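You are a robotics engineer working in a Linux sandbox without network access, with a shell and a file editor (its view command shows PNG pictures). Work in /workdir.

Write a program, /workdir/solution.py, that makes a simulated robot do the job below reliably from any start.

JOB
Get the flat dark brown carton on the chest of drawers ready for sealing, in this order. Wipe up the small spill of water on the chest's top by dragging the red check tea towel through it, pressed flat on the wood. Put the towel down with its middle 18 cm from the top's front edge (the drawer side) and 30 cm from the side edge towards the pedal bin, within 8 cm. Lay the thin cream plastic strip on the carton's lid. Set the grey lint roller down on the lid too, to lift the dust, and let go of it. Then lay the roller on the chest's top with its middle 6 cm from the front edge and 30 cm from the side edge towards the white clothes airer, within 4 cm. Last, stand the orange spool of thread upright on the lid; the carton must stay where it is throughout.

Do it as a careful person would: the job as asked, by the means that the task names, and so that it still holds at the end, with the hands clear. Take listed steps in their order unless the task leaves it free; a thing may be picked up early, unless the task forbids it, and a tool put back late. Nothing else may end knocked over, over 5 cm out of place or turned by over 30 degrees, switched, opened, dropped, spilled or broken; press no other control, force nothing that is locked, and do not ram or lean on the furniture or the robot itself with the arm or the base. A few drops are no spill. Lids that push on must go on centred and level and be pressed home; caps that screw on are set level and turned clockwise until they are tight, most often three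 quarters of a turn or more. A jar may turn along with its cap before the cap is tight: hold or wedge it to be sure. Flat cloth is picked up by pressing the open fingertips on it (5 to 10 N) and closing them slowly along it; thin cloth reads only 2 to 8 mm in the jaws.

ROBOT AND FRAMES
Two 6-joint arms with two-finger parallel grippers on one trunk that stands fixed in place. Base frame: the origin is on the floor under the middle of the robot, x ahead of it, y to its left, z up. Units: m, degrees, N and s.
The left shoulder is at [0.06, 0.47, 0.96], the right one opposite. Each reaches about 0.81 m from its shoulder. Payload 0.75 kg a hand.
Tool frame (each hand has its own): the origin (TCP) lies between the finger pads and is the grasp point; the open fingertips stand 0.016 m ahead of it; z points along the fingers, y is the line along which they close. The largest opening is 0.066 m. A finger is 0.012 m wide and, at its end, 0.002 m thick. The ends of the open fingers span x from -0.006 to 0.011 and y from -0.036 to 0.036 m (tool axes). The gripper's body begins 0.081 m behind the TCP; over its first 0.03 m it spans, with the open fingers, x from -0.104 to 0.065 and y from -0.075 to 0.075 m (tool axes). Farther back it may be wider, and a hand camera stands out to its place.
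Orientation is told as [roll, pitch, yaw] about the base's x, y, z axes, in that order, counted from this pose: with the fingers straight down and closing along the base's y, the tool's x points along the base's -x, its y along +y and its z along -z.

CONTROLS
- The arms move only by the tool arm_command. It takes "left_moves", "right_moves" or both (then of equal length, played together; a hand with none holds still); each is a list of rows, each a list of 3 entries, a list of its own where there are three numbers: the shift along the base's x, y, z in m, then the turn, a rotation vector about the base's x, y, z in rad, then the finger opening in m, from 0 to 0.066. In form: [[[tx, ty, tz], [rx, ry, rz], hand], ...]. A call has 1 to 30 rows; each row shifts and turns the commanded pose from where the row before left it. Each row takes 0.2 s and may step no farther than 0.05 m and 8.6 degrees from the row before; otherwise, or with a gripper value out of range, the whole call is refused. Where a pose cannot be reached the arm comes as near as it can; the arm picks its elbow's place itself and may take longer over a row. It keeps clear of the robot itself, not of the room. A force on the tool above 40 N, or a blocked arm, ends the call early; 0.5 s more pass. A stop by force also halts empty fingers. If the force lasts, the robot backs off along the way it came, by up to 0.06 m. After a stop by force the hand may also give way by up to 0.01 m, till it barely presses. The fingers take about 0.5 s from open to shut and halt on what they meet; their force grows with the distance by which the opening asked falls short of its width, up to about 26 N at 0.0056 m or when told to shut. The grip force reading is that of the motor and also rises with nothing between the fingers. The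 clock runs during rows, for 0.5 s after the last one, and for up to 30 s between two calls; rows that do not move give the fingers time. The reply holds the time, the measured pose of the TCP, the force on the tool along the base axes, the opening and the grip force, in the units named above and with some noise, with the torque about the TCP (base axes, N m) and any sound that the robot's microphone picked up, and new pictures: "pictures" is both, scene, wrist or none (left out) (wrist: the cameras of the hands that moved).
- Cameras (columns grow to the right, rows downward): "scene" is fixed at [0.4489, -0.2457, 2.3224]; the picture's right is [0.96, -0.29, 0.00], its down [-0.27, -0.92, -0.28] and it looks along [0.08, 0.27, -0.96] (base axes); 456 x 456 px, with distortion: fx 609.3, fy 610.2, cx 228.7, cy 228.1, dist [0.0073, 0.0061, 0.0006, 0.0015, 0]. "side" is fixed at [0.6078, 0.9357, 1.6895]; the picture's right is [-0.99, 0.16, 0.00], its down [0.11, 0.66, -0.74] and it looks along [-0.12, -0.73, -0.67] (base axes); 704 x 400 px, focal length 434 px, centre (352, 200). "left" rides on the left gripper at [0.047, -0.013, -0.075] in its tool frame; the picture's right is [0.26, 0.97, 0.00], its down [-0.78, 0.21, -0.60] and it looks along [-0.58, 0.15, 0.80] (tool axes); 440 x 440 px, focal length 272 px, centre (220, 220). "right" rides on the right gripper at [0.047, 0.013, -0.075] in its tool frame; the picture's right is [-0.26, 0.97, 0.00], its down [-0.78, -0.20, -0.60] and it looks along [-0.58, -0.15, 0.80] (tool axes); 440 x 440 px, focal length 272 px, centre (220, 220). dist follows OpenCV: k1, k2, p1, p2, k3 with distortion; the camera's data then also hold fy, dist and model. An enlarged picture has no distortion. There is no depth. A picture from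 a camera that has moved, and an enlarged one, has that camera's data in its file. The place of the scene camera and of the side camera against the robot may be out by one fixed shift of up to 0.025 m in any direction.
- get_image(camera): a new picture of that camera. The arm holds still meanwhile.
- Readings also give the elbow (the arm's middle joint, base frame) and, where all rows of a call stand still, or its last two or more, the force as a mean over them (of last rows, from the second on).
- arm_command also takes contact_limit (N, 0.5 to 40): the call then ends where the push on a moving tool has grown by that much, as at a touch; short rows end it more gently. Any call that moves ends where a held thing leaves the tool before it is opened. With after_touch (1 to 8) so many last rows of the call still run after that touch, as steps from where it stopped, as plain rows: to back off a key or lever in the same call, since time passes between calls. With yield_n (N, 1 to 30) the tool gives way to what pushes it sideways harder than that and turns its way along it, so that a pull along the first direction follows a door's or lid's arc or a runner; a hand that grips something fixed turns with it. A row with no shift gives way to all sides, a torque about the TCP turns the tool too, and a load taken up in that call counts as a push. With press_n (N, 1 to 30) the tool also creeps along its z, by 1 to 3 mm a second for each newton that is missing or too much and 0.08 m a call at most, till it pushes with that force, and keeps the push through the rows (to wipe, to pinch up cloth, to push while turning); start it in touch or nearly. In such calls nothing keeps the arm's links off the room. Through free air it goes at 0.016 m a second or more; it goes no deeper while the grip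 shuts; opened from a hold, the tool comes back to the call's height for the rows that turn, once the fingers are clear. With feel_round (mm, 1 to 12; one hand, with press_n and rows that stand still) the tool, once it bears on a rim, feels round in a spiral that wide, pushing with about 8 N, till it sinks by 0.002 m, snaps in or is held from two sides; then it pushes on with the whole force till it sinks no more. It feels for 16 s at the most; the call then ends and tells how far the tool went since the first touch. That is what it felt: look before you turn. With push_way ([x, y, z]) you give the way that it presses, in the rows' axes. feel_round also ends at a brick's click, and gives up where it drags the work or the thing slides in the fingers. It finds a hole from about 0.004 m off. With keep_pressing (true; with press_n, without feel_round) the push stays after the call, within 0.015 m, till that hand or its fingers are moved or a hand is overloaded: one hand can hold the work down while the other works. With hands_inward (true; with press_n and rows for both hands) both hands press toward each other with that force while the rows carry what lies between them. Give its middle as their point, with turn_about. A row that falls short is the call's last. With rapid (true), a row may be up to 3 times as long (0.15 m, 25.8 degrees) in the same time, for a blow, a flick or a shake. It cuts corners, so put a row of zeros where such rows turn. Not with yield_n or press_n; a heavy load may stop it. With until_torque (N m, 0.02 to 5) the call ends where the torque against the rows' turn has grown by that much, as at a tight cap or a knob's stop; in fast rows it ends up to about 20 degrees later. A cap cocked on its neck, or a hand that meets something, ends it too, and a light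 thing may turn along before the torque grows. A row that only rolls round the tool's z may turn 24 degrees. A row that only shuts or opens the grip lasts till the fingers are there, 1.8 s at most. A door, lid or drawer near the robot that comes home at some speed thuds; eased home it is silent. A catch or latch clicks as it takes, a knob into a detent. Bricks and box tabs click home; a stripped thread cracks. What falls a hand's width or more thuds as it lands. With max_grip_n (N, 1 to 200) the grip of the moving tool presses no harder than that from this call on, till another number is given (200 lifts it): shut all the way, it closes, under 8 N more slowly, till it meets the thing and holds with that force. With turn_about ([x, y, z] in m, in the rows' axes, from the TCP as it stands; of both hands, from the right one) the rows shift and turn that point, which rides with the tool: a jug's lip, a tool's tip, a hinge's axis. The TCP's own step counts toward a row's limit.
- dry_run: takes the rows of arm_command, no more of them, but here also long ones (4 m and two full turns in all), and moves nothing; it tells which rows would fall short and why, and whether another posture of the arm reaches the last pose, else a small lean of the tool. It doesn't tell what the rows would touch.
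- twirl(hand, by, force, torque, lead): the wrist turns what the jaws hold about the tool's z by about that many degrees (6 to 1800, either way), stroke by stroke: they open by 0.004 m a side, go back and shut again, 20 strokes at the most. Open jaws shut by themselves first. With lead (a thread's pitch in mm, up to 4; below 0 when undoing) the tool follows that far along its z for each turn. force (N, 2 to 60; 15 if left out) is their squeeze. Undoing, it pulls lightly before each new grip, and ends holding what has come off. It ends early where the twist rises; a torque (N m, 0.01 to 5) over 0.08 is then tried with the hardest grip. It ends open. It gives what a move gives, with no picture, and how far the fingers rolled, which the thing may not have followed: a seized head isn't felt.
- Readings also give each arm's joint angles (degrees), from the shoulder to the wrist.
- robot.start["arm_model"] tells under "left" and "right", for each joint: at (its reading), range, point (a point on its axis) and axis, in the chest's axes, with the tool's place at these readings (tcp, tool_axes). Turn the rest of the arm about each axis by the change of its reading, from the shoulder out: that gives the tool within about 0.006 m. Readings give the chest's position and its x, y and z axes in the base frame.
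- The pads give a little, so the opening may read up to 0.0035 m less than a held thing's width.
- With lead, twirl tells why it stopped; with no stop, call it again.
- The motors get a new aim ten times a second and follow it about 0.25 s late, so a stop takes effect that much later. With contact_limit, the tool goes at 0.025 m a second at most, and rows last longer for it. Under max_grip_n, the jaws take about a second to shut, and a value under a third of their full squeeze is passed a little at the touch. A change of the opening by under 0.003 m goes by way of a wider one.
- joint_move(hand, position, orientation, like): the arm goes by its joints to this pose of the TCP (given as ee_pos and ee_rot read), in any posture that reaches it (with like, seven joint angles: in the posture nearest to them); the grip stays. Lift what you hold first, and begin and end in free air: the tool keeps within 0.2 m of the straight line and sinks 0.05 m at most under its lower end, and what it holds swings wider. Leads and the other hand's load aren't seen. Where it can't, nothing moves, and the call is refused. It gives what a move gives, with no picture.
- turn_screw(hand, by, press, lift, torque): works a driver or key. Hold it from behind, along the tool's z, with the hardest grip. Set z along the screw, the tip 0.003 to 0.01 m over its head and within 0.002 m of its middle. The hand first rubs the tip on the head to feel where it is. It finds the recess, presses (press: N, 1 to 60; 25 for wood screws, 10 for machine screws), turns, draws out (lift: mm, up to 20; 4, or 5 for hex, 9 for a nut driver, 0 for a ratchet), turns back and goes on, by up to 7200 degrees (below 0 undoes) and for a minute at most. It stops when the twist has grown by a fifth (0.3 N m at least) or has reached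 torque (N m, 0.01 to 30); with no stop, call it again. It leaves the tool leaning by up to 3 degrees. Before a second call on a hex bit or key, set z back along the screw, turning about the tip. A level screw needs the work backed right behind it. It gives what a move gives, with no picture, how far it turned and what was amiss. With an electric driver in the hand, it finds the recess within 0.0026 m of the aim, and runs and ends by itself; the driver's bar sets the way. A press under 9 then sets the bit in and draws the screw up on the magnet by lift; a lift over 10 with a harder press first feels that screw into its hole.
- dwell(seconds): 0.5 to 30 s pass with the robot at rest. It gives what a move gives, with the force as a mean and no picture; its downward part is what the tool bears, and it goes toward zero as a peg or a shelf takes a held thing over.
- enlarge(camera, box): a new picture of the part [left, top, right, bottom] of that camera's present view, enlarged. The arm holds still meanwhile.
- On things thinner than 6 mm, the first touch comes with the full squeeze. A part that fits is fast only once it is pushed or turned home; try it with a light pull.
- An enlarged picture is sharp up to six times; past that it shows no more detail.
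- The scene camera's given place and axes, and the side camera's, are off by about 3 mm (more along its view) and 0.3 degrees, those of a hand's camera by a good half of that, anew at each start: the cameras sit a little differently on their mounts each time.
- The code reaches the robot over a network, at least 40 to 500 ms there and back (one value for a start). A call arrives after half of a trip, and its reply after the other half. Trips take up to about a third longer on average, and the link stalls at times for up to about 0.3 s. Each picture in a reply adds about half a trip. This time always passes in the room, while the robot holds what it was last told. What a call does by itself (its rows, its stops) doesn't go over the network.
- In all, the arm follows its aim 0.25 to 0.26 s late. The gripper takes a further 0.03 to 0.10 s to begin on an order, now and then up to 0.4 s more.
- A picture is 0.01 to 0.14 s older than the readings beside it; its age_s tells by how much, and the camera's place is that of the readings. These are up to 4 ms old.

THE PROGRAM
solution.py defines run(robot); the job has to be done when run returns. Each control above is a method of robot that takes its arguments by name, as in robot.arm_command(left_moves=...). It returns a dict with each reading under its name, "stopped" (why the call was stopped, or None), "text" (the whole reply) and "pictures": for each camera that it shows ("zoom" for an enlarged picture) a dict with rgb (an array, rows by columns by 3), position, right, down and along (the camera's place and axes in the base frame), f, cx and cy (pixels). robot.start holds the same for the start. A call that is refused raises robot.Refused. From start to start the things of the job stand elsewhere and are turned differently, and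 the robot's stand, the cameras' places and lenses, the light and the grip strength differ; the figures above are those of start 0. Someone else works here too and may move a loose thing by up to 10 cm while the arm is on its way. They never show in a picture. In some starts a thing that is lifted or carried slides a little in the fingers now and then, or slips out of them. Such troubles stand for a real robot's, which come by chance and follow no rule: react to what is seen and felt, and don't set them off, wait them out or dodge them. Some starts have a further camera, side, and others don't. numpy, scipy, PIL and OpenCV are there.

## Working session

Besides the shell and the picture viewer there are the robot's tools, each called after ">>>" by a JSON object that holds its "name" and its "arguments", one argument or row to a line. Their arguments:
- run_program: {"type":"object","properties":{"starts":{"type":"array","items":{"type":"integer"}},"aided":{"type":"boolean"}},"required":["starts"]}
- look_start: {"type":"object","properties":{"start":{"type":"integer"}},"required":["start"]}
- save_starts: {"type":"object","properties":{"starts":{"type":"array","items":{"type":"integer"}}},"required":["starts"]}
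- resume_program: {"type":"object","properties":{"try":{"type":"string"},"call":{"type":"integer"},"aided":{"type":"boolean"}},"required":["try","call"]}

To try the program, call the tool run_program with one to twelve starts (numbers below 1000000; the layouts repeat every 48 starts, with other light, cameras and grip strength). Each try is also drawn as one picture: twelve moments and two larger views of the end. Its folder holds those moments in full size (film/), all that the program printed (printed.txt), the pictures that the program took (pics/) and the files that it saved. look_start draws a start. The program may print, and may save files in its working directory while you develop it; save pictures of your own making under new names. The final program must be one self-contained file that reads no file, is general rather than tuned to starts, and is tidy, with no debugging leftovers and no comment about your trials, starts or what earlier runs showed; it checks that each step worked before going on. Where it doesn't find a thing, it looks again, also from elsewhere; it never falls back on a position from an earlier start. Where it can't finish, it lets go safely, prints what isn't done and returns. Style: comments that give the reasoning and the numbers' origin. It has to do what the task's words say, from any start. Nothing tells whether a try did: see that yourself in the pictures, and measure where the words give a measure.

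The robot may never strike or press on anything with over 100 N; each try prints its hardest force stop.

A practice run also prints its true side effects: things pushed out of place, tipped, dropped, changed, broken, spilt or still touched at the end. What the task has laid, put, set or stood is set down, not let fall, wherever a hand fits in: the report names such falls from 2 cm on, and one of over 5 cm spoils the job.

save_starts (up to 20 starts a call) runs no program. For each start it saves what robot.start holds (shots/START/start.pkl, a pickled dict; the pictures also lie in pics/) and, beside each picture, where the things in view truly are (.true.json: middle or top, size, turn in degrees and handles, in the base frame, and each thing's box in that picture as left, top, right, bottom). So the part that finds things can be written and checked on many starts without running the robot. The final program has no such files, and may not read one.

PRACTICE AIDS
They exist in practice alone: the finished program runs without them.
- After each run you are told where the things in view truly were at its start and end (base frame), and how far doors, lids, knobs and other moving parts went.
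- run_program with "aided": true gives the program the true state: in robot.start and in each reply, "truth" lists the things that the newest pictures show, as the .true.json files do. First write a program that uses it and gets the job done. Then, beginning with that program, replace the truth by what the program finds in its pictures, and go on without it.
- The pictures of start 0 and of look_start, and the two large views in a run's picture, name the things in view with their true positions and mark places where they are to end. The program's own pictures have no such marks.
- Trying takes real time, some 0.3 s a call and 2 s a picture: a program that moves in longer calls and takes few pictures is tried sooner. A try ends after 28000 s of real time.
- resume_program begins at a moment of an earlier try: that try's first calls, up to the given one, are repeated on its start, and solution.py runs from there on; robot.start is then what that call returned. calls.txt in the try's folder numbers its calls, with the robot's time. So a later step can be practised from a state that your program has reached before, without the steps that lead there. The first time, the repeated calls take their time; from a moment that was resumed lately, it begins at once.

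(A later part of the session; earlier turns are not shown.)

```bash
cd /workdir/dev; cat src/50_arm* src/55_calib*
```

```text
# ------------------------------------------------------------------ the arms
# From the robot's description and its arm model.
SHOULDER = {"left": np.array([0.06, 0.47, 0.96]), "right": np.array([0.06, -0.47, 0.96])}
UPPER_ARM, FOREARM, HAND = 0.306, 0.30, 0.20
DOWN = np.diag([-1.0, 1.0, -1.0])          # fingers straight down, closing along y
OPEN, TIP = 0.066, 0.016
SHIFT = np.array([0.015, 0.015, 0.004])    # the spread of the scene camera's place, once the top has told its height
# At this height the fingertips pass 0.035 m over the roller lying on the lid, the highest thing there is.
TRAVEL = LID + 0.051 + TIP + 0.035


def tool_axes(yaw, tilt, lean=0):
    """Fingers tilted forward along the heading `yaw`, then leaning sideways about that heading."""
    angles = np.stack(np.broadcast_arrays(yaw, lean, -np.asarray(tilt)), -1)
    return Rotation.from_euler("ZXY", angles, degrees=True).as_matrix() @ DOWN


def heading(vector):
    return np.degrees(np.arctan2(vector[..., 1], vector[..., 0]))


def angle_about(axis, a, b):
    return np.degrees(np.arctan2(np.sum(np.cross(a, b) * axis, -1), np.sum(a * b, -1)))


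class Posture:
    """How an arm stands, elbow up, to have its tool at a pose (or at a stack of them)."""

    def __init__(self, side, pose):
        self.shoulder, self.fingers, self.jaws = SHOULDER[side], pose.R[..., 2], pose.R[..., 1]
        self.wrist = pose.p - HAND * self.fingers
        to_wrist = self.wrist - self.shoulder
        self.reach = np.linalg.norm(to_wrist, axis=-1)
        out = unit(to_wrist * (1, 1, 0))
        cosine = (UPPER_ARM ** 2 + self.reach ** 2 - FOREARM ** 2) / (2 * UPPER_ARM * self.reach)
        rise = (np.arcsin(to_wrist[..., 2] / self.reach) + np.arccos(np.clip(cosine, -1, 1)))[..., None]
        self.elbow = self.shoulder + UPPER_ARM * (np.cos(rise) * out + np.sin(rise) * UP)
        self.forearm = unit(self.wrist - self.elbow)
        self.hinge = np.cross(UP, out)
        self.wrist_hinge = unit(np.cross(self.forearm, self.fingers))

    def cost(self):
        """0 for an easy posture, over 100 for one that the arm cannot take.

        The wrist gets 0.606 m from the shoulder at most, bends 126 degrees and rolls 175. Towards
        full stretch the joints' friction reads as 20 to 30 N, close to the force that stops a call.
        """
        bend = angle_about(self.wrist_hinge, self.forearm, self.fingers)
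        twist = np.abs(angle_about(self.forearm, self.hinge, self.wrist_hinge))
        roll = np.abs(angle_about(self.fingers, self.wrist_hinge, self.jaws))
        beyond = (self.reach > 0.596) | (self.reach < 0.2) | (bend > 121) | (bend < 15) | (twist > 110) | (roll > 163)
        return (8 * ramp(self.reach, 0.5, 0.596) ** 3 + (twist / 60) ** 2 + (roll / 130) ** 2
                + 2 * ramp(bend, 108, 121) + 2 * ramp(bend, 40, 18) + 1000 * beyond)

    def errors(self, tcp):
        """The twist of the tool for a unit of each error: the six joints' zeros, then a shift of the frame.

        The units are the spreads of these errors: the light wrist joints are off by degrees.
        """
        axes = np.array([UP, self.hinge, self.hinge, self.forearm, self.wrist_hinge, self.fingers])
        points = np.array([self.shoulder, self.shoulder, self.elbow, self.wrist, self.wrist, self.wrist])
        joints = np.hstack([axes, np.cross(axes, tcp - points)]).T * np.radians([1, 0.6, 0.6, 3, 2, 2.5])
        return np.hstack([joints, np.vstack([np.zeros((3, 3)), np.diag(SHIFT)])])


def glide(side, start, end, count):
    """`count` poses on the way from start to end, and the cost of the worst posture among them.

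    The wrist goes in an arc round the shoulder, so the arm is nowhere more stretched or folded than
    at the ends. The hand swings about the vertical, so that what it holds stays level, and takes
    the way round that its wrist allows.
    """
    share = np.arange(1, count + 1)[:, None] / count
    first, last = (complex(*(pose.p - HAND * pose.R[:, 2] - SHOULDER[side])[:2]) for pose in (start, end))
    arc = first * (last / first) ** share
    turn = Rotation.from_matrix(end.R @ start.R.T).as_quat(canonical=True)
    yaw = 2 * np.degrees(np.arctan2(turn[2], turn[3]))
    rest = Rotation.from_matrix(turn_z(-yaw) @ end.R @ start.R.T).as_rotvec()
    ways = []
    for swing in [yaw] + [yaw - 360 * np.sign(yaw)] * int(abs(yaw) > 30):
        axes = turn_z(share[:, 0] * swing) @ Rotation.from_rotvec(share * rest).as_matrix() @ start.R
        across = SHOULDER[side][:2] + np.c_[arc.real, arc.imag] + HAND * axes[:, :2, 2]
        poses = Pose(np.c_[across, start.p[2] + share * (end.p - start.p)[2]], axes)
        posture = Posture(side, poses)
        wraps = np.abs(np.diff(angle_about(posture.fingers, posture.wrist_hinge, posture.jaws))) > 180
        cost = posture.cost()
        ways.append((poses, cost.max() + cost.mean() / 10 + 5000 * wraps.any() + abs(swing) / 360))
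    return min(ways, key=lambda way: way[1])


def away(hand):
    """The way along which a hand comes and goes: along its fingers, but no flatter than 45 degrees."""
    back, jaws = -hand.R[..., 2], hand.R[..., 1]
    steepest = unit(UP - jaws * jaws[..., 2:])
    rise = np.sum(back * steepest, -1, keepdims=True)
    return unit(back + np.maximum(np.sqrt(np.maximum(1 - rise ** 2, 0)) - rise, 0) * steepest)


def raised(hand, height):
    """The hand drawn away until it is at least that high."""
    way = away(hand)
    return hand.shifted(np.maximum(height - hand.p[..., 2], 0)[..., None] * way / way[..., 2:])


def parking(side):
    """A pose over the robot's own platform, out of the scene camera's way."""
    way = np.sign(SHOULDER[side][1])
    return Pose(np.array([0.1, 0.19 * way, 1.15]), tool_axes(-80 * way, 0))


class Arm:
    """One arm, moved by its true pose.

    Every move is reckoned from where the hand is, not from where it was told to be. The soft joints'
    sag is thus carried along, and their friction can only make a move fall short, which `settle` mends.
    """

    def __init__(self, robot, side):
        self.robot, self.side = robot, side
        self.errors = np.zeros(9)
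        self.white = None        # the towel's white in this hand's camera, known once the arm is calibrated
        self.opening, self.parked = OPEN, False
        self.note(robot.start)

    def note(self, reply):
        self.reply = reply
        axes = Rotation.from_euler("xyz", reply[self.side + "_ee_rot"], degrees=True).as_matrix() @ DOWN
        self.reading = Pose(np.array(reply[self.side + "_ee_pos"], float), axes)
        self.gap = reply[self.side + "_finger_gap"]

    def error(self, pose):
        return Posture(self.side, pose).errors(pose.p) @ self.errors

    @property
    def pose(self):
        return self.reading.twisted(self.error(self.reading))

    def look(self):
        """A new picture from the hand's camera, seen from the hand's true pose."""
        return View(self.robot.get_image(camera=self.side)["pictures"][self.side], self.pose @ self.reading.inverse())

    def follow(self, goal=None, speed=0.15, opening=None, pause=0, **options):
        """Goes to the goal, if any, at `speed` m/s or less and waits `pause` rows. Returns why it stopped early, if it did."""
        last, rows = self.reading, []
        if goal is not None:
            way = glide(self.side, last, goal.twisted(-self.error(goal.twisted(-self.error(goal)))), 240)[0]
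            shift = np.linalg.norm(np.diff(way.p, axis=0), axis=1).max()
            turn = np.degrees(Rotation.from_matrix(way.R[1] @ way.R[0].T).magnitude())
            # A row takes 0.2 s and may turn 8.6 degrees.
            count = int(240 * max(shift / (0.2 * speed), turn / 7.5)) + 1
            for k in np.arange(1, count + 1) * 240 // count - 1:
                rows.append([(way.p[k] - last.p).tolist(), Rotation.from_matrix(way.R[k] @ last.R.T).as_rotvec().tolist()])
                last = way[k]
        rows += [[[0, 0, 0], [0, 0, 0]]] * pause
        openings = np.linspace(self.opening, self.opening if opening is None else opening, len(rows) + 1)[1:]
        rows = [row + [float(gap)] for row, gap in zip(rows, openings)]
        self.opening, self.parked = openings[-1], False
        while rows:
            part, rows = rows[:30], rows[30:]
            self.note(self.robot.arm_command(**{self.side + "_moves": part}, **options))
            dbg('move', self, goal, len(part), options)  #DBG
            if self.reply["stopped"]:
                return self.reply["stopped"]
        return None

    def settle(self, goal, within, tries=4, **options):
        """Goes to the goal and corrects until the hand is within that distance of it. Tells whether it is."""
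        for _ in range(tries):
            self.follow(goal, **options)
            if np.linalg.norm(self.pose.p - goal.p) < within:
                return True
        return False

    def sink(self, goal, within):
        """Settles among things. A short, slow move ends within 0.01 m unless something is in the way, so it does not push on."""
        for _ in range(3):
            stopped = self.follow(goal, speed=0.06)
            short = np.linalg.norm(self.pose.p - goal.p)
            if stopped or short > 0.014:
                raise Hitch(f"something is in the {self.side} hand's way")
            if short < within:
                break

    def reach(self, goal, **options):
        """A move through free air. Friction alone can stop a call, so the arm has three tries to get near the goal."""
        if not self.settle(goal, 0.025, 3, **options):
            raise Hitch(f"the {self.side} arm is held up")

    def travel(self, goal, **options):
        """Takes the hand up, across above everything on the chest and down to the goal."""
        if self.pose.p[2] < TRAVEL - 0.02:
            self.reach(raised(self.pose, TRAVEL + 0.01))
        self.reach(raised(goal, TRAVEL), speed=0.22, **options)
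        if goal.p[2] < TRAVEL:
            self.reach(goal, speed=0.12)

    def park(self):
        if not self.parked:
            self.travel(parking(self.side), opening=OPEN)
            self.parked = True


# The outside of the hand in tool axes. A finger (y from its inner face) tapers from 0.027 m thick
# to its tip; behind the fingers come the rail, the camera on +x, a bracket on -x and the wrist.
FINGER = np.array([[side * np.interp(z, (-0.054, -0.02, TIP), (0.028, 0.013, 0.006)), np.interp(z, (-0.034, TIP), (0.027, 0.002)), z]
                   for z in np.arange(TIP, -0.06, -0.01) for side in (-1, 1)])
BODY = np.vstack([grid((-0.03, 0.03), steps(0.076, 0.038), (-0.072,)), grid((0.065,), (-0.035, 0, 0.035), (-0.078, -0.11)),
                  grid((-0.104,), (-0.03, 0.03), (-0.10,)), grid((-0.15,), (-0.03, 0.03), (-0.12,)),
                  grid((-0.045, 0.045), (-0.045, 0.045), (-0.14, -0.2))])


def fingers(gap):
    """Points in five layers through the space that the fingers sweep from an opening (or an array of them)."""
    one = FINGER + np.asarray(gap)[..., None, None] / 2 * np.array([0, 1, 0])
    return np.concatenate([one * (1, share, 1) for share in steps(1, 0.5)], -2)


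# ------------------------------------------------------------------ where a hand truly is
def finger_mask(view, arm):
    """The pixels of a hand camera's picture that the hand's own fingers take up."""
    finger = FINGER + (0, arm.gap / 2, 0)
    finger = np.vstack([finger, finger * (1, 0, 1) + (0, arm.gap / 2, 0), grid((-0.03,), (arm.gap / 2, 0.07), (-0.08,))])
    return grow(covers(view, arm.pose.world(finger)) | covers(view, arm.pose.world(finger * (1, -1, 1))), 9)


def correlation(a, b, weight):
    """Weighted correlation along the last axis."""
    weight = weight / (weight.sum(-1, keepdims=True) + 1e-9)
    a, b = (x - np.sum(x * weight, -1, keepdims=True) for x in (a, b))
    return np.sum(a * b * weight, -1) / np.sqrt(np.sum(a * a * weight, -1) * np.sum(b * b * weight, -1) + 1e-9)


class Pattern:
    """The towel's red lines and its hem as the scene camera maps them: a target for the hand cameras."""

    def __init__(self, view, sheet, towel):
        self.sheet, self.cells = sheet, sheet.points(TOP + 0.002)
        self.lines = view.sample(redness(view), self.cells) * towel
        self.towel, self.near = towel, grow(towel, 0.03 / sheet.cell)

    def sharpness(self, camera, focal):
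        """A weight for each cell: the lines are 0.005 m wide, so they fade where a pixel covers more."""
        ray = self.cells - camera.p
        footprint = np.sum(ray * ray, -1) / np.abs(ray[..., 2]) / focal
        return self.near / (1 + (footprint / 0.004) ** 2)

    def rough(self, view, hand, free, red):
        """Twists of the hand that bring the picture near the map, the likeliest first."""
        cells, weight = self.cells[::5, ::5], self.sharpness(view.camera, view.focal)[::5, ::5]
        use = weight > 0
        wanted = [blur(image, 4)[::5, ::5][use] for image in (self.lines, self.towel)]
        light = view.colour[..., LIGHT] - np.percentile(view.colour[..., LIGHT], 95)
        images = np.dstack([blur(red, 6), blur(np.maximum(ramp(light, -1.1, -0.5), red), 3), free])
        twists = grid(*[np.radians(steps(7.5, 2.5))] * 3, steps(0.018, 0.018), steps(0.018, 0.018), [0])
        scores = []
        for some in np.array_split(twists, 20):
            back = Rotation.from_rotvec(some[:, :3]).as_matrix()
            seen = view.sample(images, (cells[use] - hand.p - some[:, None, 3:]) @ back + hand.p)
            scores.extend(sum(correlation(seen[..., k], wanted[k], seen[..., 2] * weight[use]) for k in (0, 1)))
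        return twists[np.argsort(scores)[:-4:-1]]

    def align(self, view, hand, free, red, twist):
        """Gauss-Newton from a rough twist: (twist, information matrix, match of picture and map)."""
        prior = np.diag(1 / np.array([0.1] * 3 + [0.03] * 2 + [0.015]) ** 2)
        for sigma in (0.012, 0.012, 0.008, 0.008, 0.005, 0.005, 0.003, 0.003, 0.003):
            true = hand.twisted(twist)
            camera = true @ hand.inverse() @ view.camera
            seen, valid = cv2.split(view.sample(np.dstack([red, free]), hand.world(true.local(self.cells))))
            sigma /= self.sheet.cell
            weight = self.sharpness(camera, view.focal) * valid * blur(valid, sigma) ** 4
            use = weight > 0.02
            if use.sum() < 500:
                return twist, None, 0.0
            seen, wanted = blur(seen * valid, sigma), blur(self.lines * valid, sigma)
            seen *= np.sum(weight * wanted) / (np.sum(weight * seen) + 1e-9)
            # A twist moves each ray; where the ray meets the top, it slides over the map's slope.
            slope = np.dstack(np.gradient((seen + wanted) / 2, self.sheet.cell))[use] @ self.sheet.frame.R[:, :2].T
            ray = self.cells[use] - camera.p
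            slope[:, 2] = -np.sum(slope * ray, 1) / ray[:, 2]
            J = np.hstack([np.cross(self.cells[use] - true.p, slope), slope])
            # Neighbouring cells err together (blur, waves in the cloth), so some 200 count as one.
            weighted = J.T * weight[use] / (200 * np.average((seen - wanted)[use] ** 2, weights=weight[use]))
            twist = twist + np.linalg.solve(weighted @ J + prior, weighted @ (seen - wanted)[use] - prior @ twist)
        # A fit that is out by a square of the check also correlates, but only by putting most of the towel behind a finger.
        return twist, weighted @ J, correlation(seen[use], wanted[use], weight[use]) * ramp(valid[self.towel].mean(), 0.15, 0.4)

    def sight(self, arm, view, hidden):
        """What a picture from the hand says of its pose: (twist from the reading, information, match from 0 to 1)."""
        hand, free, red = arm.pose, np.float32(~hidden), redness(view)
        starts = [np.zeros(6), *self.rough(view, hand, free, red)]
        twist, weight, match = max((self.align(view, hand, free, red, start) for start in starts), key=lambda fit: fit[2])
        true = hand.twisted(twist)
        return np.r_[Rotation.from_matrix(true.R @ arm.reading.R.T).as_rotvec(), true.p - arm.reading.p], weight, match

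    def white(self, view):
        """The colour of the cloth between the lines, as a hand's camera has it."""
        colours = view.sample(view.colour, self.cells[self.towel & ~grow(self.lines > 0.3, 4)])
        return np.median(colours[colours[:, LIGHT] > colours[:, LIGHT].max() - 0.5], 0)

    def unmoved(self, view):
        """Whether a new scene picture shows the lines where they were mapped, as far as no arm hides them."""
        lines = view.sample(redness(view), self.cells) * self.near
        return np.sum(lines * grow(self.lines > 0.3, 2)) > 0.7 * np.sum(lines)
```

```bash
cd /workdir/dev; cat src/60_plan*
```

```text
# ------------------------------------------------------------------ planning
HOVER = 0.09             # the last look is taken from here: the open fingers are then still above the lid
CARRY = 0.04             # a carried thing clears the lid, and the strip on it, by more than the arm's sag
IMPOSSIBLE = 300         # costs from here on mean that something cannot be done


def box_distance(points, boxes):
    """From each set of points (the last axis but one) to the nearest of some boxes, each a pose and a size."""
    columns = np.ascontiguousarray(points.reshape(-1, 3).T, np.float32)
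    least = np.inf
    for pose, size in boxes:
        out = np.abs(np.float32(pose.R.T) @ columns - np.float32(pose.p @ pose.R)[:, None]) - np.float32(size)[:, None] / 2
        least = np.minimum(least, np.sum(np.maximum(out, 0) ** 2, 0))
    return np.sqrt(least.reshape(points.shape[:-1]).min(-1))


def cramp(distance, roomy=0.02):
    """The cost of coming this near to something. The hands are placed to about 0.003 m."""
    return 8 * ramp(distance, roomy, 0.003) ** 2 + 12 * ramp(distance, 0.008, 0.003) + 1000 * (distance < 0.003)


def boxes_of(kind, pose):
    """A box round each part of a thing."""
    ends = [(part.corners.min(0), part.corners.max(0)) for part in kind.parts]
    return [(pose.shifted(pose.R @ (low + high) / 2), high - low) for low, high in ends]


def skin(kind):
    """Points along the long edges of a thing's boxes."""
    ends = [(part.corners.min(0), part.corners.max(0)) for part in kind.parts]
    return np.vstack([grid(np.linspace(low[0], high[0], 7), (low[1], high[1]), (low[2], high[2])) for low, high in ends])


@dataclass
class Spots:
    """Poses that a thing could be put in, and the cost of each."""
    poses: Pose
    cost: np.ndarray
    on_lid: bool

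    def plus(self, cost):
        possible = self.cost + cost < IMPOSSIBLE
        return Spots(self.poses[possible], (self.cost + cost)[possible], self.on_lid)

    def off(self, point):
        return np.linalg.norm((self.poses.p - point)[:, :2], axis=1)

    def on_either_end(self):
        flipped = self.poses.R * (-1, 1, -1)
        return Spots(Pose(np.tile(self.poses.p, (2, 1)), np.vstack([self.poses.R, flipped])), np.tile(self.cost, 2), self.on_lid)


class Room:
    """What is known of the chest and the things on it."""

    def __init__(self, chest):
        self.chest = chest
        self.sheet = Sheet(chest, (0, -CHEST[1] / 2), (CHEST[0], CHEST[1] / 2), 0.002)
        self.top = chest.shifted(chest.R[:, 0] * CHEST[0] / 2)
        self.carton = self.towel = None
        self.things = {}
        self.sides = []          # of the arms that are calibrated

    def supposing(self, kind, pose):
        """The room as it would be with a thing at another pose, or gone."""
        room = copy(self)
        room.things = {each: at for each, at in {**self.things, kind: pose}.items() if at is not None}
        return room

    def at(self, place, height=TOP):
        """A point given by its distance from the front edge and to the left of the middle."""
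        return self.chest.world(np.r_[place, height - TOP])

    def on_lid(self, pose):
        return pose.p[..., 2] > LID

    def inside(self, points, lid):
        """How far inside the lid's edges, or the top's, the points are."""
        frame, size = (self.carton, CARTON[:2]) if lid else (self.top, CHEST)
        return (size / 2 - np.abs(frame.local(points)[..., :2])).min(-1)

    def margin(self, kind, poses, lid):
        return self.inside(poses.world(np.outer(kind.feet, (1, 0, 0))), lid).min(-1)

    def obstacles(self, but, lid):
        """Boxes for all that stands up from the top (or from the lid), apart from one thing."""
        wall = self.top.shifted(self.top.R[:, 0] * (CHEST[0] / 2 + 0.5)), (1, 3, 3)
        airer = self.top.shifted(-self.top.R[:, 1] * (CHEST[1] / 2 + 0.65)), (CHEST[0], 1, 3)   # it stands over 0.15 m off
        things = [b for kind, pose in self.things.items() if kind is not but for b in boxes_of(kind, pose)]
        return [wall, airer] + things + ([] if lid else [(self.carton, CARTON)])

    def distance(self, points, but, lid):
        return box_distance(points, self.obstacles(but, lid))

    def hand_cost(self, hands, gap, but, lid):
        """For the room that the hand has at these poses. The fingers may come down to the surface, the rest may not."""
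        below = [(self.carton, CARTON), (self.top.shifted(-UP / 2), np.r_[CHEST, 1])]
        room = box_distance(hands.world(BODY), below + self.obstacles(but, True))
        return np.maximum(cramp(room - 0.004), cramp(self.distance(hands.world(fingers(gap)), but, lid)))

    def spots(self, kind, frame, along, across, turn, lid):
        """The poses in which the thing has support and room, on a grid of places and yaws."""
        x, y, yaw = grid(along, across, np.arange(0, 360, turn)).T
        x, y, _ = frame.world(np.c_[x, y, 0 * x]).T
        poses = kind.resting(0, x, y, LID if lid else TOP, yaw + frame.yaw)
        margin = self.margin(kind, poses, lid)
        return Spots(poses, 6 * ramp(margin, kind.roomy, 0.018) ** 2 + 1000 * (margin < 0.02), lid).plus(
            cramp(self.distance(poses.world(skin(kind)), kind, lid), 0.025))

    def lid_spots(self, kind):
        spots = self.spots(kind, self.carton, steps(0.15, 0.015), steps(0.075, 0.015), 15, True)
        return spots.plus(6 * spots.off(self.carton.p))

    def goal_spots(self):
        """For the roller: near the goal, with its head on bare wood. Half of the tolerance is left for errors."""
        spots = self.spots(ROLLER, self.chest, *(g + steps(0.02, 0.005) for g in ROLLER_GOAL), 10, False)
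        off = spots.off(self.at(ROLLER_GOAL))
        bare = ndimage.distance_transform_edt(~self.towel) * self.sheet.cell
        bare = self.sheet.sample(bare, spots.poses.world(np.outer(np.linspace(0.005, 0.105, 5), (1, 0, 0)))).min(1)
        return spots.plus(3 * (off / 0.02) ** 2 + 1000 * (off > 0.021) + 25 * ramp(bare, 0.025, 0) ** 2)

    def relay_spots(self, kind):
        """Places on the top where a thing can wait for a new grasp. The roller's goal is not among them."""
        spots = self.spots(kind, self.chest, np.arange(0.03, 0.2, 0.02), steps(0.3, 0.02), 15, False)
        return spots.plus(1000 * (spots.off(self.at(ROLLER_GOAL)) < ROLLER_WITHIN + 0.012))


@dataclass
class Plan:
    side: str
    grip: Pose        # of the hand in the thing's axes
    gap: float        # of the open jaws
    height: float     # at which the thing's underside is carried
    target: Pose
    cost: float


def lifted(side, hands, things, kind, height):
    """The hands raised until the undersides of the things that they hold are at that height.

    An arm that is far out also draws in, so that lifting does not stretch it further.
    """
    rise = height - things.world(skin(kind))[..., 2].min(-1)
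    wrist = hands.p - HAND * hands.R[..., 2] - SHOULDER[side]
    out, reach = np.linalg.norm(wrist[..., :2], axis=-1), np.maximum(np.linalg.norm(wrist, axis=-1), 0.55)
    pull = np.maximum(out - np.sqrt(np.maximum(reach ** 2 - (wrist[..., 2] + rise) ** 2, 0)), 0)
    return hands.shifted(rise[..., None] * UP - pull[..., None] * unit(wrist * (1, 1, 0)))


def carrying_height(*on_lid):
    """No higher than the ends of the way call for, so that a thing that slips does not fall far."""
    return (LID if any(on_lid) else TOP) + CARRY


def grips(room, kind, thing, coarse=False):
    """The ways to close across a thing that rests like this: the hand in the thing's axes, its opening, a cost."""
    upright = abs(thing.R[2, 0]) > 0.7
    yaws = np.arange(0, 360, 15) if upright else thing.yaw + np.array([0, 180])
    leans = [0] if upright else kind.lean * steps(1, 1 if coarse else 1 / 3)
    gaps = np.minimum(kind.width + np.array([0.04, 0.028, 0.02, 0.014]), OPEN)
    tilts = np.arange(-50, 71, 10 if coarse or upright else 5)
    holds = np.unique([min(kind.holds), max(kind.holds)]) if coarse else kind.holds
    yaw, tilt, lean, hold, gap = grid(yaws, tilts, leans, holds, np.unique(gaps)).T
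    hands = Pose(thing.world(np.outer(hold, (1, 0, 0))), tool_axes(yaw, tilt, lean))
    # On a low thing the fingertips reach the surface before the thing is level with the grasp point.
    # One that starts beyond an edge stays higher still, or it could catch on that edge as it closes.
    floor, roof = np.percentile(thing.world(skin(kind))[:, 2], (0, 100))
    tips = hands.world(fingers(gap))
    least = floor + np.where(room.inside(tips, room.on_lid(thing)) < 0.004, 0.005, 0.002)
    hands = raised(hands, hands.p[:, 2] + (least - tips[..., 2]).max(-1))
    # Shut on the thing, both fingertips should be below its middle.
    higher = hands.world(fingers(kind.width))[..., 2].reshape(len(gap), 5, -1).min(-1).max(-1)
    own = box_distance(hands.world(BODY), boxes_of(kind, thing))
    cost = ((tilt / 35) ** 2 + 2 * (lean / kind.lean) ** 2 + ((hold - kind.holds[0]) / 0.04) ** 2
            + 2.5 * ((gaps[0] - gap) / 0.026) ** 2 + cramp(own - 0.004) + 5 * ramp((higher - floor) / (roof - floor), 0.35, 0.8) ** 2)
    return thing.inverse() @ hands[cost < IMPOSSIBLE], gap[cost < IMPOSSIBLE], cost[cost < IMPOSSIBLE]


def holding_cost(room, kind, side, things, grip, gap, height):
    """For coming down to things with a grip, or setting them down: the worst posture and the least room."""
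    hands = things @ grip
    stations = (hands.shifted(0.02 * UP), 1), (lifted(side, hands, things, kind, height), 0.8), (raised(hands, TRAVEL), 0.4)
    cost = np.max([Posture(side, station).cost() * weight for station, weight in stations], 0)
    able = cost < IMPOSSIBLE
    if able.any():
        hands, gap, lid = hands[able], np.broadcast_to(gap, able.shape)[able], np.all(room.on_lid(things))
        ways = 0 * UP, 0.025 * UP, 0.03 * away(hands), 0.06 * away(hands)
        cost[able] += np.max([room.hand_cost(hands.shifted(way), gap, kind, lid) for way in ways], 0)
    return cost


def holding_table(room, kind, side, things, grip, gap, height):
    """The holding cost for each pose (rows) with each grip (columns), worked out in portions to save memory."""
    rows = 1 + 3000 // len(gap)
    return np.vstack([holding_cost(room, kind, side, things[k:k + rows, None], grip, gap, height)
                      for k in range(0, len(things.p), rows)])


def carrying_cost(room, kind, side, grip, ends, height):
    """For the postures and the room on the way up from one end, across and down to the other, and for coming and going."""
    low = [(end @ grip).shifted(0.025 * UP) for end in ends]
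    high = [lifted(side, end @ grip, end, kind, height) for end in ends]
    legs = [glide(side, a, b, count) for a, b, count in ((high[0], low[0], 5), (*high, 24), (high[1], low[1], 5))]
    near = min(room.distance(np.hstack([(way @ grip.inverse()).world(skin(kind)), way.world(BODY)]), kind, False).min()
               for way, _ in legs)
    empty = max(glide(side, parking(side), raised(end @ grip, TRAVEL), 24)[1] for end in ends)
    return 0.6 * legs[1][1] + cramp(near) / 2 + 10 * (empty > IMPOSSIBLE)


def with_sequel(room, kind, spots, later, otherwise):
    """The spots, each with the added cost of the best move from there to one of the later spots.

    Where there is no such move, `otherwise` is added.
    """
    grip, gap, cost = grips(room, kind, kind.resting(0, *room.top.p, 0), coarse=True)
    height = carrying_height(spots.on_lid, later.on_lid)
    onward = np.full(len(spots.cost), float(otherwise))
    for side in room.sides if len(later.cost) else ():
        ends = holding_table(room, kind, side, later.poses, grip, gap, height) + later.cost[:, None]
        end = ends.min(0) + cost
        best = np.argsort(end)[:min(60, np.sum(end < IMPOSSIBLE))]
        if len(best) and len(onward):
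            starts = holding_table(room, kind, side, spots.poses, grip[best], gap[best], height)
            onward = np.minimum(onward, np.min(starts + end[best], 1))
    return spots.plus(onward)


def plan_move(room, kind, spots):
    """The cheapest way for one hand to take the thing to one of the spots; None if there is none."""
    # A spool that has fallen over may be stood on either end.
    spots = spots.on_either_end() if kind is SPOOL else spots
    thing, targets = room.things[kind], spots.poses
    height = carrying_height(room.on_lid(thing), spots.on_lid)
    all_grips, all_gaps, grip_cost = grips(room, kind, thing)
    best = None
    for side in room.sides if len(spots.cost) else ():
        pick = grip_cost + holding_cost(room, kind, side, thing, all_grips, all_gaps, height)
        able = np.argsort(pick)[:min(1000, np.sum(pick < IMPOSSIBLE))]
        if not len(able):
            continue
        grip, gap, pick = all_grips[able], all_gaps[able], pick[able]
        # All pairs of grip and spot are first ranked by the reach alone, which is quick.
        reach = np.float32(cdist(targets.inverse().world(SHOULDER[side] - 0.02 * UP), grip.p - HAND * grip.R[..., 2]))
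        too_flat = targets.R[:, 2] @ grip.R[..., 2].T > -0.3
        rough = 8 * ramp(reach, 0.5, 0.596) ** 3 + np.float32(spots.cost[:, None]) + np.float32(pick)
        rough[(reach > 0.596) | too_flat] = IMPOSSIBLE
        t, g = np.unravel_index(np.argsort(rough, axis=None)[:min(6000, np.sum(rough < IMPOSSIBLE))], rough.shape)
        cost = spots.cost[t] + pick[g] + holding_cost(room, kind, side, targets[t], grip[g], gap[g], height)
        # The way between them is slow to work out: only the best 50 get it, or as many as it takes to find one.
        for rank, k in enumerate(np.argsort(cost)[:min(1000, np.sum(cost < IMPOSSIBLE))]):
            if best and (rank > 50 or cost[k] > best.cost):
                break
            total = cost[k] + carrying_cost(room, kind, side, grip[g[k]], (thing, targets[t[k]]), height)
            if total < (best.cost if best else IMPOSSIBLE):
                best = Plan(side, grip[g[k]], gap[g[k]], height, targets[t[k]], total)
    return best


def plan_route(room, kind, spots, easy=22):
    """The moves that take the thing to one of the spots: one, or two with a new grasp between them, or none.

    A single move is good enough if its own cost is below `easy`.
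    """
    direct = plan_move(room, kind, spots)
    if direct is None or direct.cost > spots.cost.min() + easy:
        relays = with_sequel(room, kind, room.relay_spots(kind), spots, IMPOSSIBLE)
        for _ in range(4):
            first = plan_move(room, kind, relays)
            # The second grasp has its own risk, which is taken as a cost of 6.
            if first is None or direct is not None and first.cost + 6 > direct.cost:
                break
            second = plan_move(room.supposing(kind, first.target), kind, spots)
            if second is not None:
                return [first, second]
            alike = (relays.off(first.target.p) < 0.05) & (relays.poses.R[:, :, 0] @ first.target.R[:, 0] > 0.9)
            relays = relays.plus(1000 * alike)
    return [] if direct is None else [direct]


def roller_spots(room):
    """On the lid, preferably where one grasp can take the roller on to its goal."""
    return with_sequel(room, ROLLER, room.lid_spots(ROLLER), room.goal_spots(), 40)


def strip_spots(room):
    """On the lid, but off the part of it that the roller will need."""
    spots, room = room.lid_spots(STRIP), room.supposing(STRIP, None)
    later = roller_spots(room)
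    route = plan_route(room, ROLLER, later) if ROLLER in room.things else []
    roller = route[-1].target if route else later.poses[np.argmin(later.cost)]
    near = box_distance(spots.poses.world(skin(STRIP)), boxes_of(ROLLER, roller))
    return spots.plus(np.minimum(2 * cramp(near, 0.035), 30))


def spool_spots(room):
    return room.lid_spots(SPOOL)


def tips_at(points, axes):
    """Hands with the lower edge of their fingertips at the points."""
    return Pose(points - axes @ (FINGER[1] * (1, 0, 1)), axes)


def touching_cost(room, side, hands, gap, but=None):
    """For the posture and the room of hands that come down to the top."""
    posture = np.maximum(Posture(side, hands).cost(), 0.4 * Posture(side, raised(hands, TRAVEL)).cost())
    return posture + room.hand_cost(hands, gap, but, False)


def plan_drag(room, points, turns):
    """A cost, a hand and its poses for pressing on the towel at these points while turning by these angles."""
    ways = []
    yaws, tilts = np.arange(0, 360, 10), np.arange(0, 60, 5)
    for side in room.sides:
        costs, stations = [], []
        for point, turn in zip(points, turns):
            yaw, tilt = grid(yaws + turn, tilts).T
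            hands = tips_at(point, tool_axes(yaw, tilt))
            cost = touching_cost(room, side, hands, 0.0 if stations else OPEN) + (tilt / 35) ** 2
            cost = cost.reshape(len(yaws), -1)
            costs.append(cost.min(1))
            stations.append(hands[np.arange(len(yaws)) * len(tilts) + cost.argmin(1)])
        cost = np.max(costs, 0) + np.mean(costs, 0)
        ways.append((cost.min(), side, [station[cost.argmin()] for station in stations]))
    return min(ways, key=lambda way: way[0])


def plan_hook(room, way):
    """A cost, a hand and its pose for putting the shut fingertips, edge on, behind the strip as seen from `way`."""
    strip = room.things[STRIP]
    yaw, tilt, lean, behind = grid(strip.yaw + np.array([0, 180]), steps(50, 10), steps(45, 5), (-0.002, 0.002, 0.006, 0.01)).T
    hands = tips_at(strip.p - np.outer(behind, way), tool_axes(yaw, tilt, lean))
    cost = (tilt / 35) ** 2 + (lean / 35) ** 2 - 2000 * behind
    costs = {side: cost + touching_cost(room, side, hands, 0.0, STRIP) for side in room.sides}
    side = min(costs, key=lambda side: costs[side].min())
    return costs[side].min(), side, hands[costs[side].argmin()]


def plan_look(side, point, turn=0, liked=0):
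    """A pose above everything from which the hand's camera sees the point, as near and steeply as the arm allows.

    The camera looks 37 degrees further ahead than the fingers point, and sees as far to either side.
    `turn` and the `liked` tilt vary the posture.
    """
    x, y, z, tilt = grid(np.arange(0.2, 0.6, 0.02), steps(0.8, 0.02), (TRAVEL, TRAVEL + 0.04), liked + np.arange(0, 35, 5)).T
    sight = point - np.c_[x, y, z + 0.075]
    slant = np.degrees(np.arctan2(np.linalg.norm(sight[:, :2], axis=1), -sight[:, 2]))
    out = heading(np.c_[x, y] - SHOULDER[side][:2])
    hands = Pose(np.c_[x, y, z], tool_axes(heading(sight) + turn, tilt))
    aside = (heading(sight) - out + 180) % 360 - 180
    cost = (Posture(side, hands).cost() + ((slant - 22 - tilt) / 12) ** 2 + (slant / 25) ** 2 + ((tilt - liked) / 25) ** 2
            + (aside / 90) ** 2 + 1000 * (x > point[0]))
    return hands[np.argmin(cost)]
```

```bash
cd /workdir/dev; cat src/70_eyes*
```

```text
# ------------------------------------------------------------------ looking
# Each arm's errors are its six joints' zeros and the shift of the frame, which both arms share.
ERRORS = {"left": np.r_[0:6, 12:15], "right": np.r_[6:15]}


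class Eyes:
    """Keeps the room up to date from the cameras."""

    def __init__(self, robot, arms):
        self.robot, self.arms = robot, arms
        self.room = self.move = self.scene = self.white = None
        # The normal equations for the arms' errors; they begin as the prior, 1 for each.
        self.normal, self.total = np.eye(15), np.zeros(15)

    def overview(self):
        return View(self.robot.get_image(camera="scene")["pictures"]["scene"], self.move)

    def zoom(self, point, half):
        """An enlarged scene picture that reaches `half` m to all sides of a point."""
        size = self.scene.shape[0]
        reach = min(half * self.scene.focal / self.scene.camera.local(point)[2], size / 2)
        x, y = np.clip(self.scene.pixels(point), reach, size - reach)
        frame = [int(v) for v in (x - reach, y - reach, x + reach, y + reach)]
        return View(self.robot.enlarge(camera="scene", box=frame)["pictures"]["zoom"], self.move)

    def survey(self):
        """Takes both hands out of the way and finds the towel, the carton and the three things."""
        for arm in self.arms.values():
            arm.park()
        for _ in range(3):
            picture = self.robot.get_image(camera="scene")["pictures"]["scene"]
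            if self.room is None:
                found = find_chest(picture)
                if found is None:
                    continue
                self.room, self.move = Room(found[0]), found[1]
            self.scene = View(picture, self.move)
            towel = find_towel(self.scene, self.room.sheet)
            if towel is not None:
                self.room.towel, self.white = towel
                if self.find_carton():
                    break
        else:
            raise GiveUp("the chest with the towel and the carton is not to be seen")
        for kind in (ROLLER, SPOOL, STRIP):
            self.find(kind)
        dbg('survey', self)  #DBG

    def find_carton(self):
        room = self.room
        pose, score = (None, 0) if room.carton is None else refine(self.scene, BOX, room.carton, 0.006, 1)
        if score < 0.5:
            pose, score = search(self.scene, BOX, self.white, room.sheet.points(TOP)[::4, ::4].reshape(-1, 3))
        if score > 0.25:
            room.carton = pose
        return score > 0.25

    def places(self):
        """Points 0.004 m apart on the lid and on the rest of the top."""
        places = self.room.sheet.points(TOP)[::2, ::2].reshape(-1, 3)
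        on_lid = np.all(np.abs(self.room.carton.local(places)[:, :2]) < CARTON[:2] / 2, 1)
        return places + np.outer(on_lid, UP * CARTON[2])

    def hiding(self, view, kind, on_lid):
        """The pixels in which a thing cannot show: those of the other things and, if it is lower, of the lid."""
        pieces = [pose.world(part.corners) for other, pose in self.room.things.items()
                  if other is not kind for part in other.parts]
        if not on_lid:
            pieces.append(self.room.carton.world(BOX.parts[0].corners))
        return np.any([covers(view, piece) for piece in pieces] + [np.zeros(view.shape, bool)], 0)

    def seek(self, view, kind, white, places, hidden=False):
        """The likeliest pose of the thing at these places, and its score."""
        on_lid = places[:, 2] > LID - 0.01
        return max((search(view, kind, white, places[on_lid == lid], hidden | self.hiding(view, kind, lid))
                    for lid in (False, True)), key=lambda fit: fit[1])

    def on_towel(self, places):
        return (self.room.sheet.sample(grow(self.room.towel, 1), places) > 0.5) & (places[:, 2] < LID - 0.01)

    def confirm(self, view, kind, pose, least, hidden=False, share=0.85):
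        """Enters the thing at about that pose if that share of its outline shows there. Tells whether it did."""
        on_lid = self.room.on_lid(pose)
        hidden = hidden | self.hiding(view, kind, on_lid)
        pose, _ = refine(view, kind, pose, 0.003, 1, hidden, edge_score)
        sharp = edge_score(view, kind, pose, np.zeros((1, 3)), 1.5 * view.pixel(pose.p), hidden, share)[0]
        dbg('find', self, kind, pose, 0, sharp)  #DBG
        # A stretch of floor between an edge and a joint of the tiles looks like the strip, but has no support.
        if sharp > least and self.room.inside(pose.p, on_lid) > -0.002:
            self.room.things[kind] = pose
        return kind in self.room.things

    def find(self, kind, share=0.85):
        """Looks for the thing where it should be, then everywhere. Each likely pose is put to the test of a close-up."""
        last, places = self.room.things.pop(kind, None), self.places()

        def near(pose):
            return np.linalg.norm((places - pose.p)[:, :2], axis=1) < 0.025

        # The towel's own stripes pass for a pale thing, so on the towel is the last place to look.
        cloth, untried = self.on_towel(places), np.ones(len(places), bool)
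        for among in ([] if last is None else [near(last)]) + [~cloth, ~cloth, ~cloth, cloth]:
            guess, score = self.seek(self.scene, kind, self.white, places[among & untried])
            if score < 0.1:
                continue
            view = self.zoom(guess.p, 0.07 if kind is SPOOL else 0.15)
            pose, score = self.seek(view, kind, self.white, places[near(guess)])
            if score > 0.15 and self.confirm(view, kind, pose, kind.sharp[0], share=share):
                return
            untried &= ~near(guess)

    def find_by_hand(self, arm, kind):
        """Searches a new picture of the hand's camera for the thing. Tells whether it is there."""
        view, places = arm.look(), self.places()
        hidden, places = finger_mask(view, arm), places[~self.on_towel(places)]
        for _ in range(3):
            pose, score = self.seek(view, kind, arm.white, places, hidden)
            if score < 0.1 or self.confirm(view, kind, pose, max(kind.sharp), hidden):
                break
            places = places[np.linalg.norm((places - pose.p)[:, :2], axis=1) > 0.04]
        return kind in self.room.things

    def close_look(self, arm, kind, expected, reach):
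        """The pose of a thing as the hand's camera sees it, or None if it is not within about `reach` of the expected one."""
        view = arm.look()
        hidden = finger_mask(view, arm) | self.hiding(view, kind, True)
        pose, score = refine(view, kind, expected, reach, 3, hidden, edge_score, True)
        # A long thing that has been pushed lengthwise still fits with its sides, but better further along.
        along = np.outer(steps(0.1, 0.004), pose.R[:, 0] * (1, 1, 0))
        rival = pose.shifted(along[np.argmax(edge_score(view, kind, pose, along, 0.003, hidden))])
        rival, better = refine(view, kind, rival, 0.006, 3, hidden, edge_score, True)
        dbg('close', score, better, np.linalg.norm(rival.p - pose.p))  #DBG
        if better > score + 0.06:
            pose, score = rival, better * (np.linalg.norm(rival.p - pose.p) < 0.012)
        return pose if score > kind.sharp[1] else None

    def blocked(self, view):
        """The pixels in which the carton and the things hide the top."""
        return self.hiding(view, None, False) | covers(view, self.room.carton.world(box(*CARTON)))

    def towel_middle(self):
        return self.room.sheet.flat[self.room.towel].mean(0)

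    def wet(self, view, hidden=False):
        """The dullness of the bare wood that a camera sees."""
        sheet = self.room.sheet
        # The towel's pale hem is found to about 0.01 m.
        covered = grow(self.room.towel, 0.01 / sheet.cell) | (view.sample(~(hidden | self.blocked(view)), sheet.points(TOP)) < 0.99)
        return dullness(view, sheet, ~grow(np.pad(covered[1:-1, 1:-1], 1, constant_values=True), 0.008 / sheet.cell))

    def calibrate(self, arm):
        """Lets the hand look at the towel from three postures, the best view first. False if the towel has been moved."""
        room = self.room
        middle = room.at(self.towel_middle())
        pattern = Pattern(self.zoom(middle, 0.3), room.sheet, room.towel)
        for turn, tilt in ((0, 30), (-15, 0), (15, 10)):
            arm.travel(plan_look(arm.side, middle, turn, tilt))
            view, hand = arm.look(), arm.pose
            if not pattern.unmoved(self.overview()):
                return False
            twist, weight, match = pattern.sight(arm, view, finger_mask(view, arm) | self.blocked(view))
            dbg('sight', arm, twist, match)  #DBG
            # A true fit matches by 0.55 from afar and 0.95 from near by. Sag and play, which no
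            # constant error of a joint explains, add some 0.3 degrees and 0.0015 m to its uncertainty.
            if match > 0.5:
                play = np.diag(np.r_[[np.radians(0.3)] * 3, [0.0015] * 3] ** 2)
                weight = np.linalg.inv(np.linalg.inv(weight + np.eye(6)) + play)
                J = np.zeros((6, 15))
                J[:, ERRORS[arm.side]] = Posture(arm.side, arm.reading).errors(arm.reading.p)
                self.normal += J.T @ weight @ J
                self.total += J.T @ weight @ twist
                for each in self.arms.values():
                    each.errors = np.linalg.solve(self.normal, self.total)[ERRORS[each.side]]
                view.camera = arm.pose @ hand.inverse() @ view.camera
                arm.white = pattern.white(view)
        dbg('calibrated', arm)  #DBG
        return True

    def adopt_shift(self):
        """Puts the scene camera where the arms have found it to be, so that the plans know how far they have to reach."""
        shift = -np.linalg.solve(self.normal, self.total)[12:] * SHIFT * (1, 1, 0)
        self.move, self.room = self.move.shifted(shift), Room(self.room.chest.shifted(shift))
        for arm in self.arms.values():
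            arm.errors[6:8] = 0
        self.survey()
```

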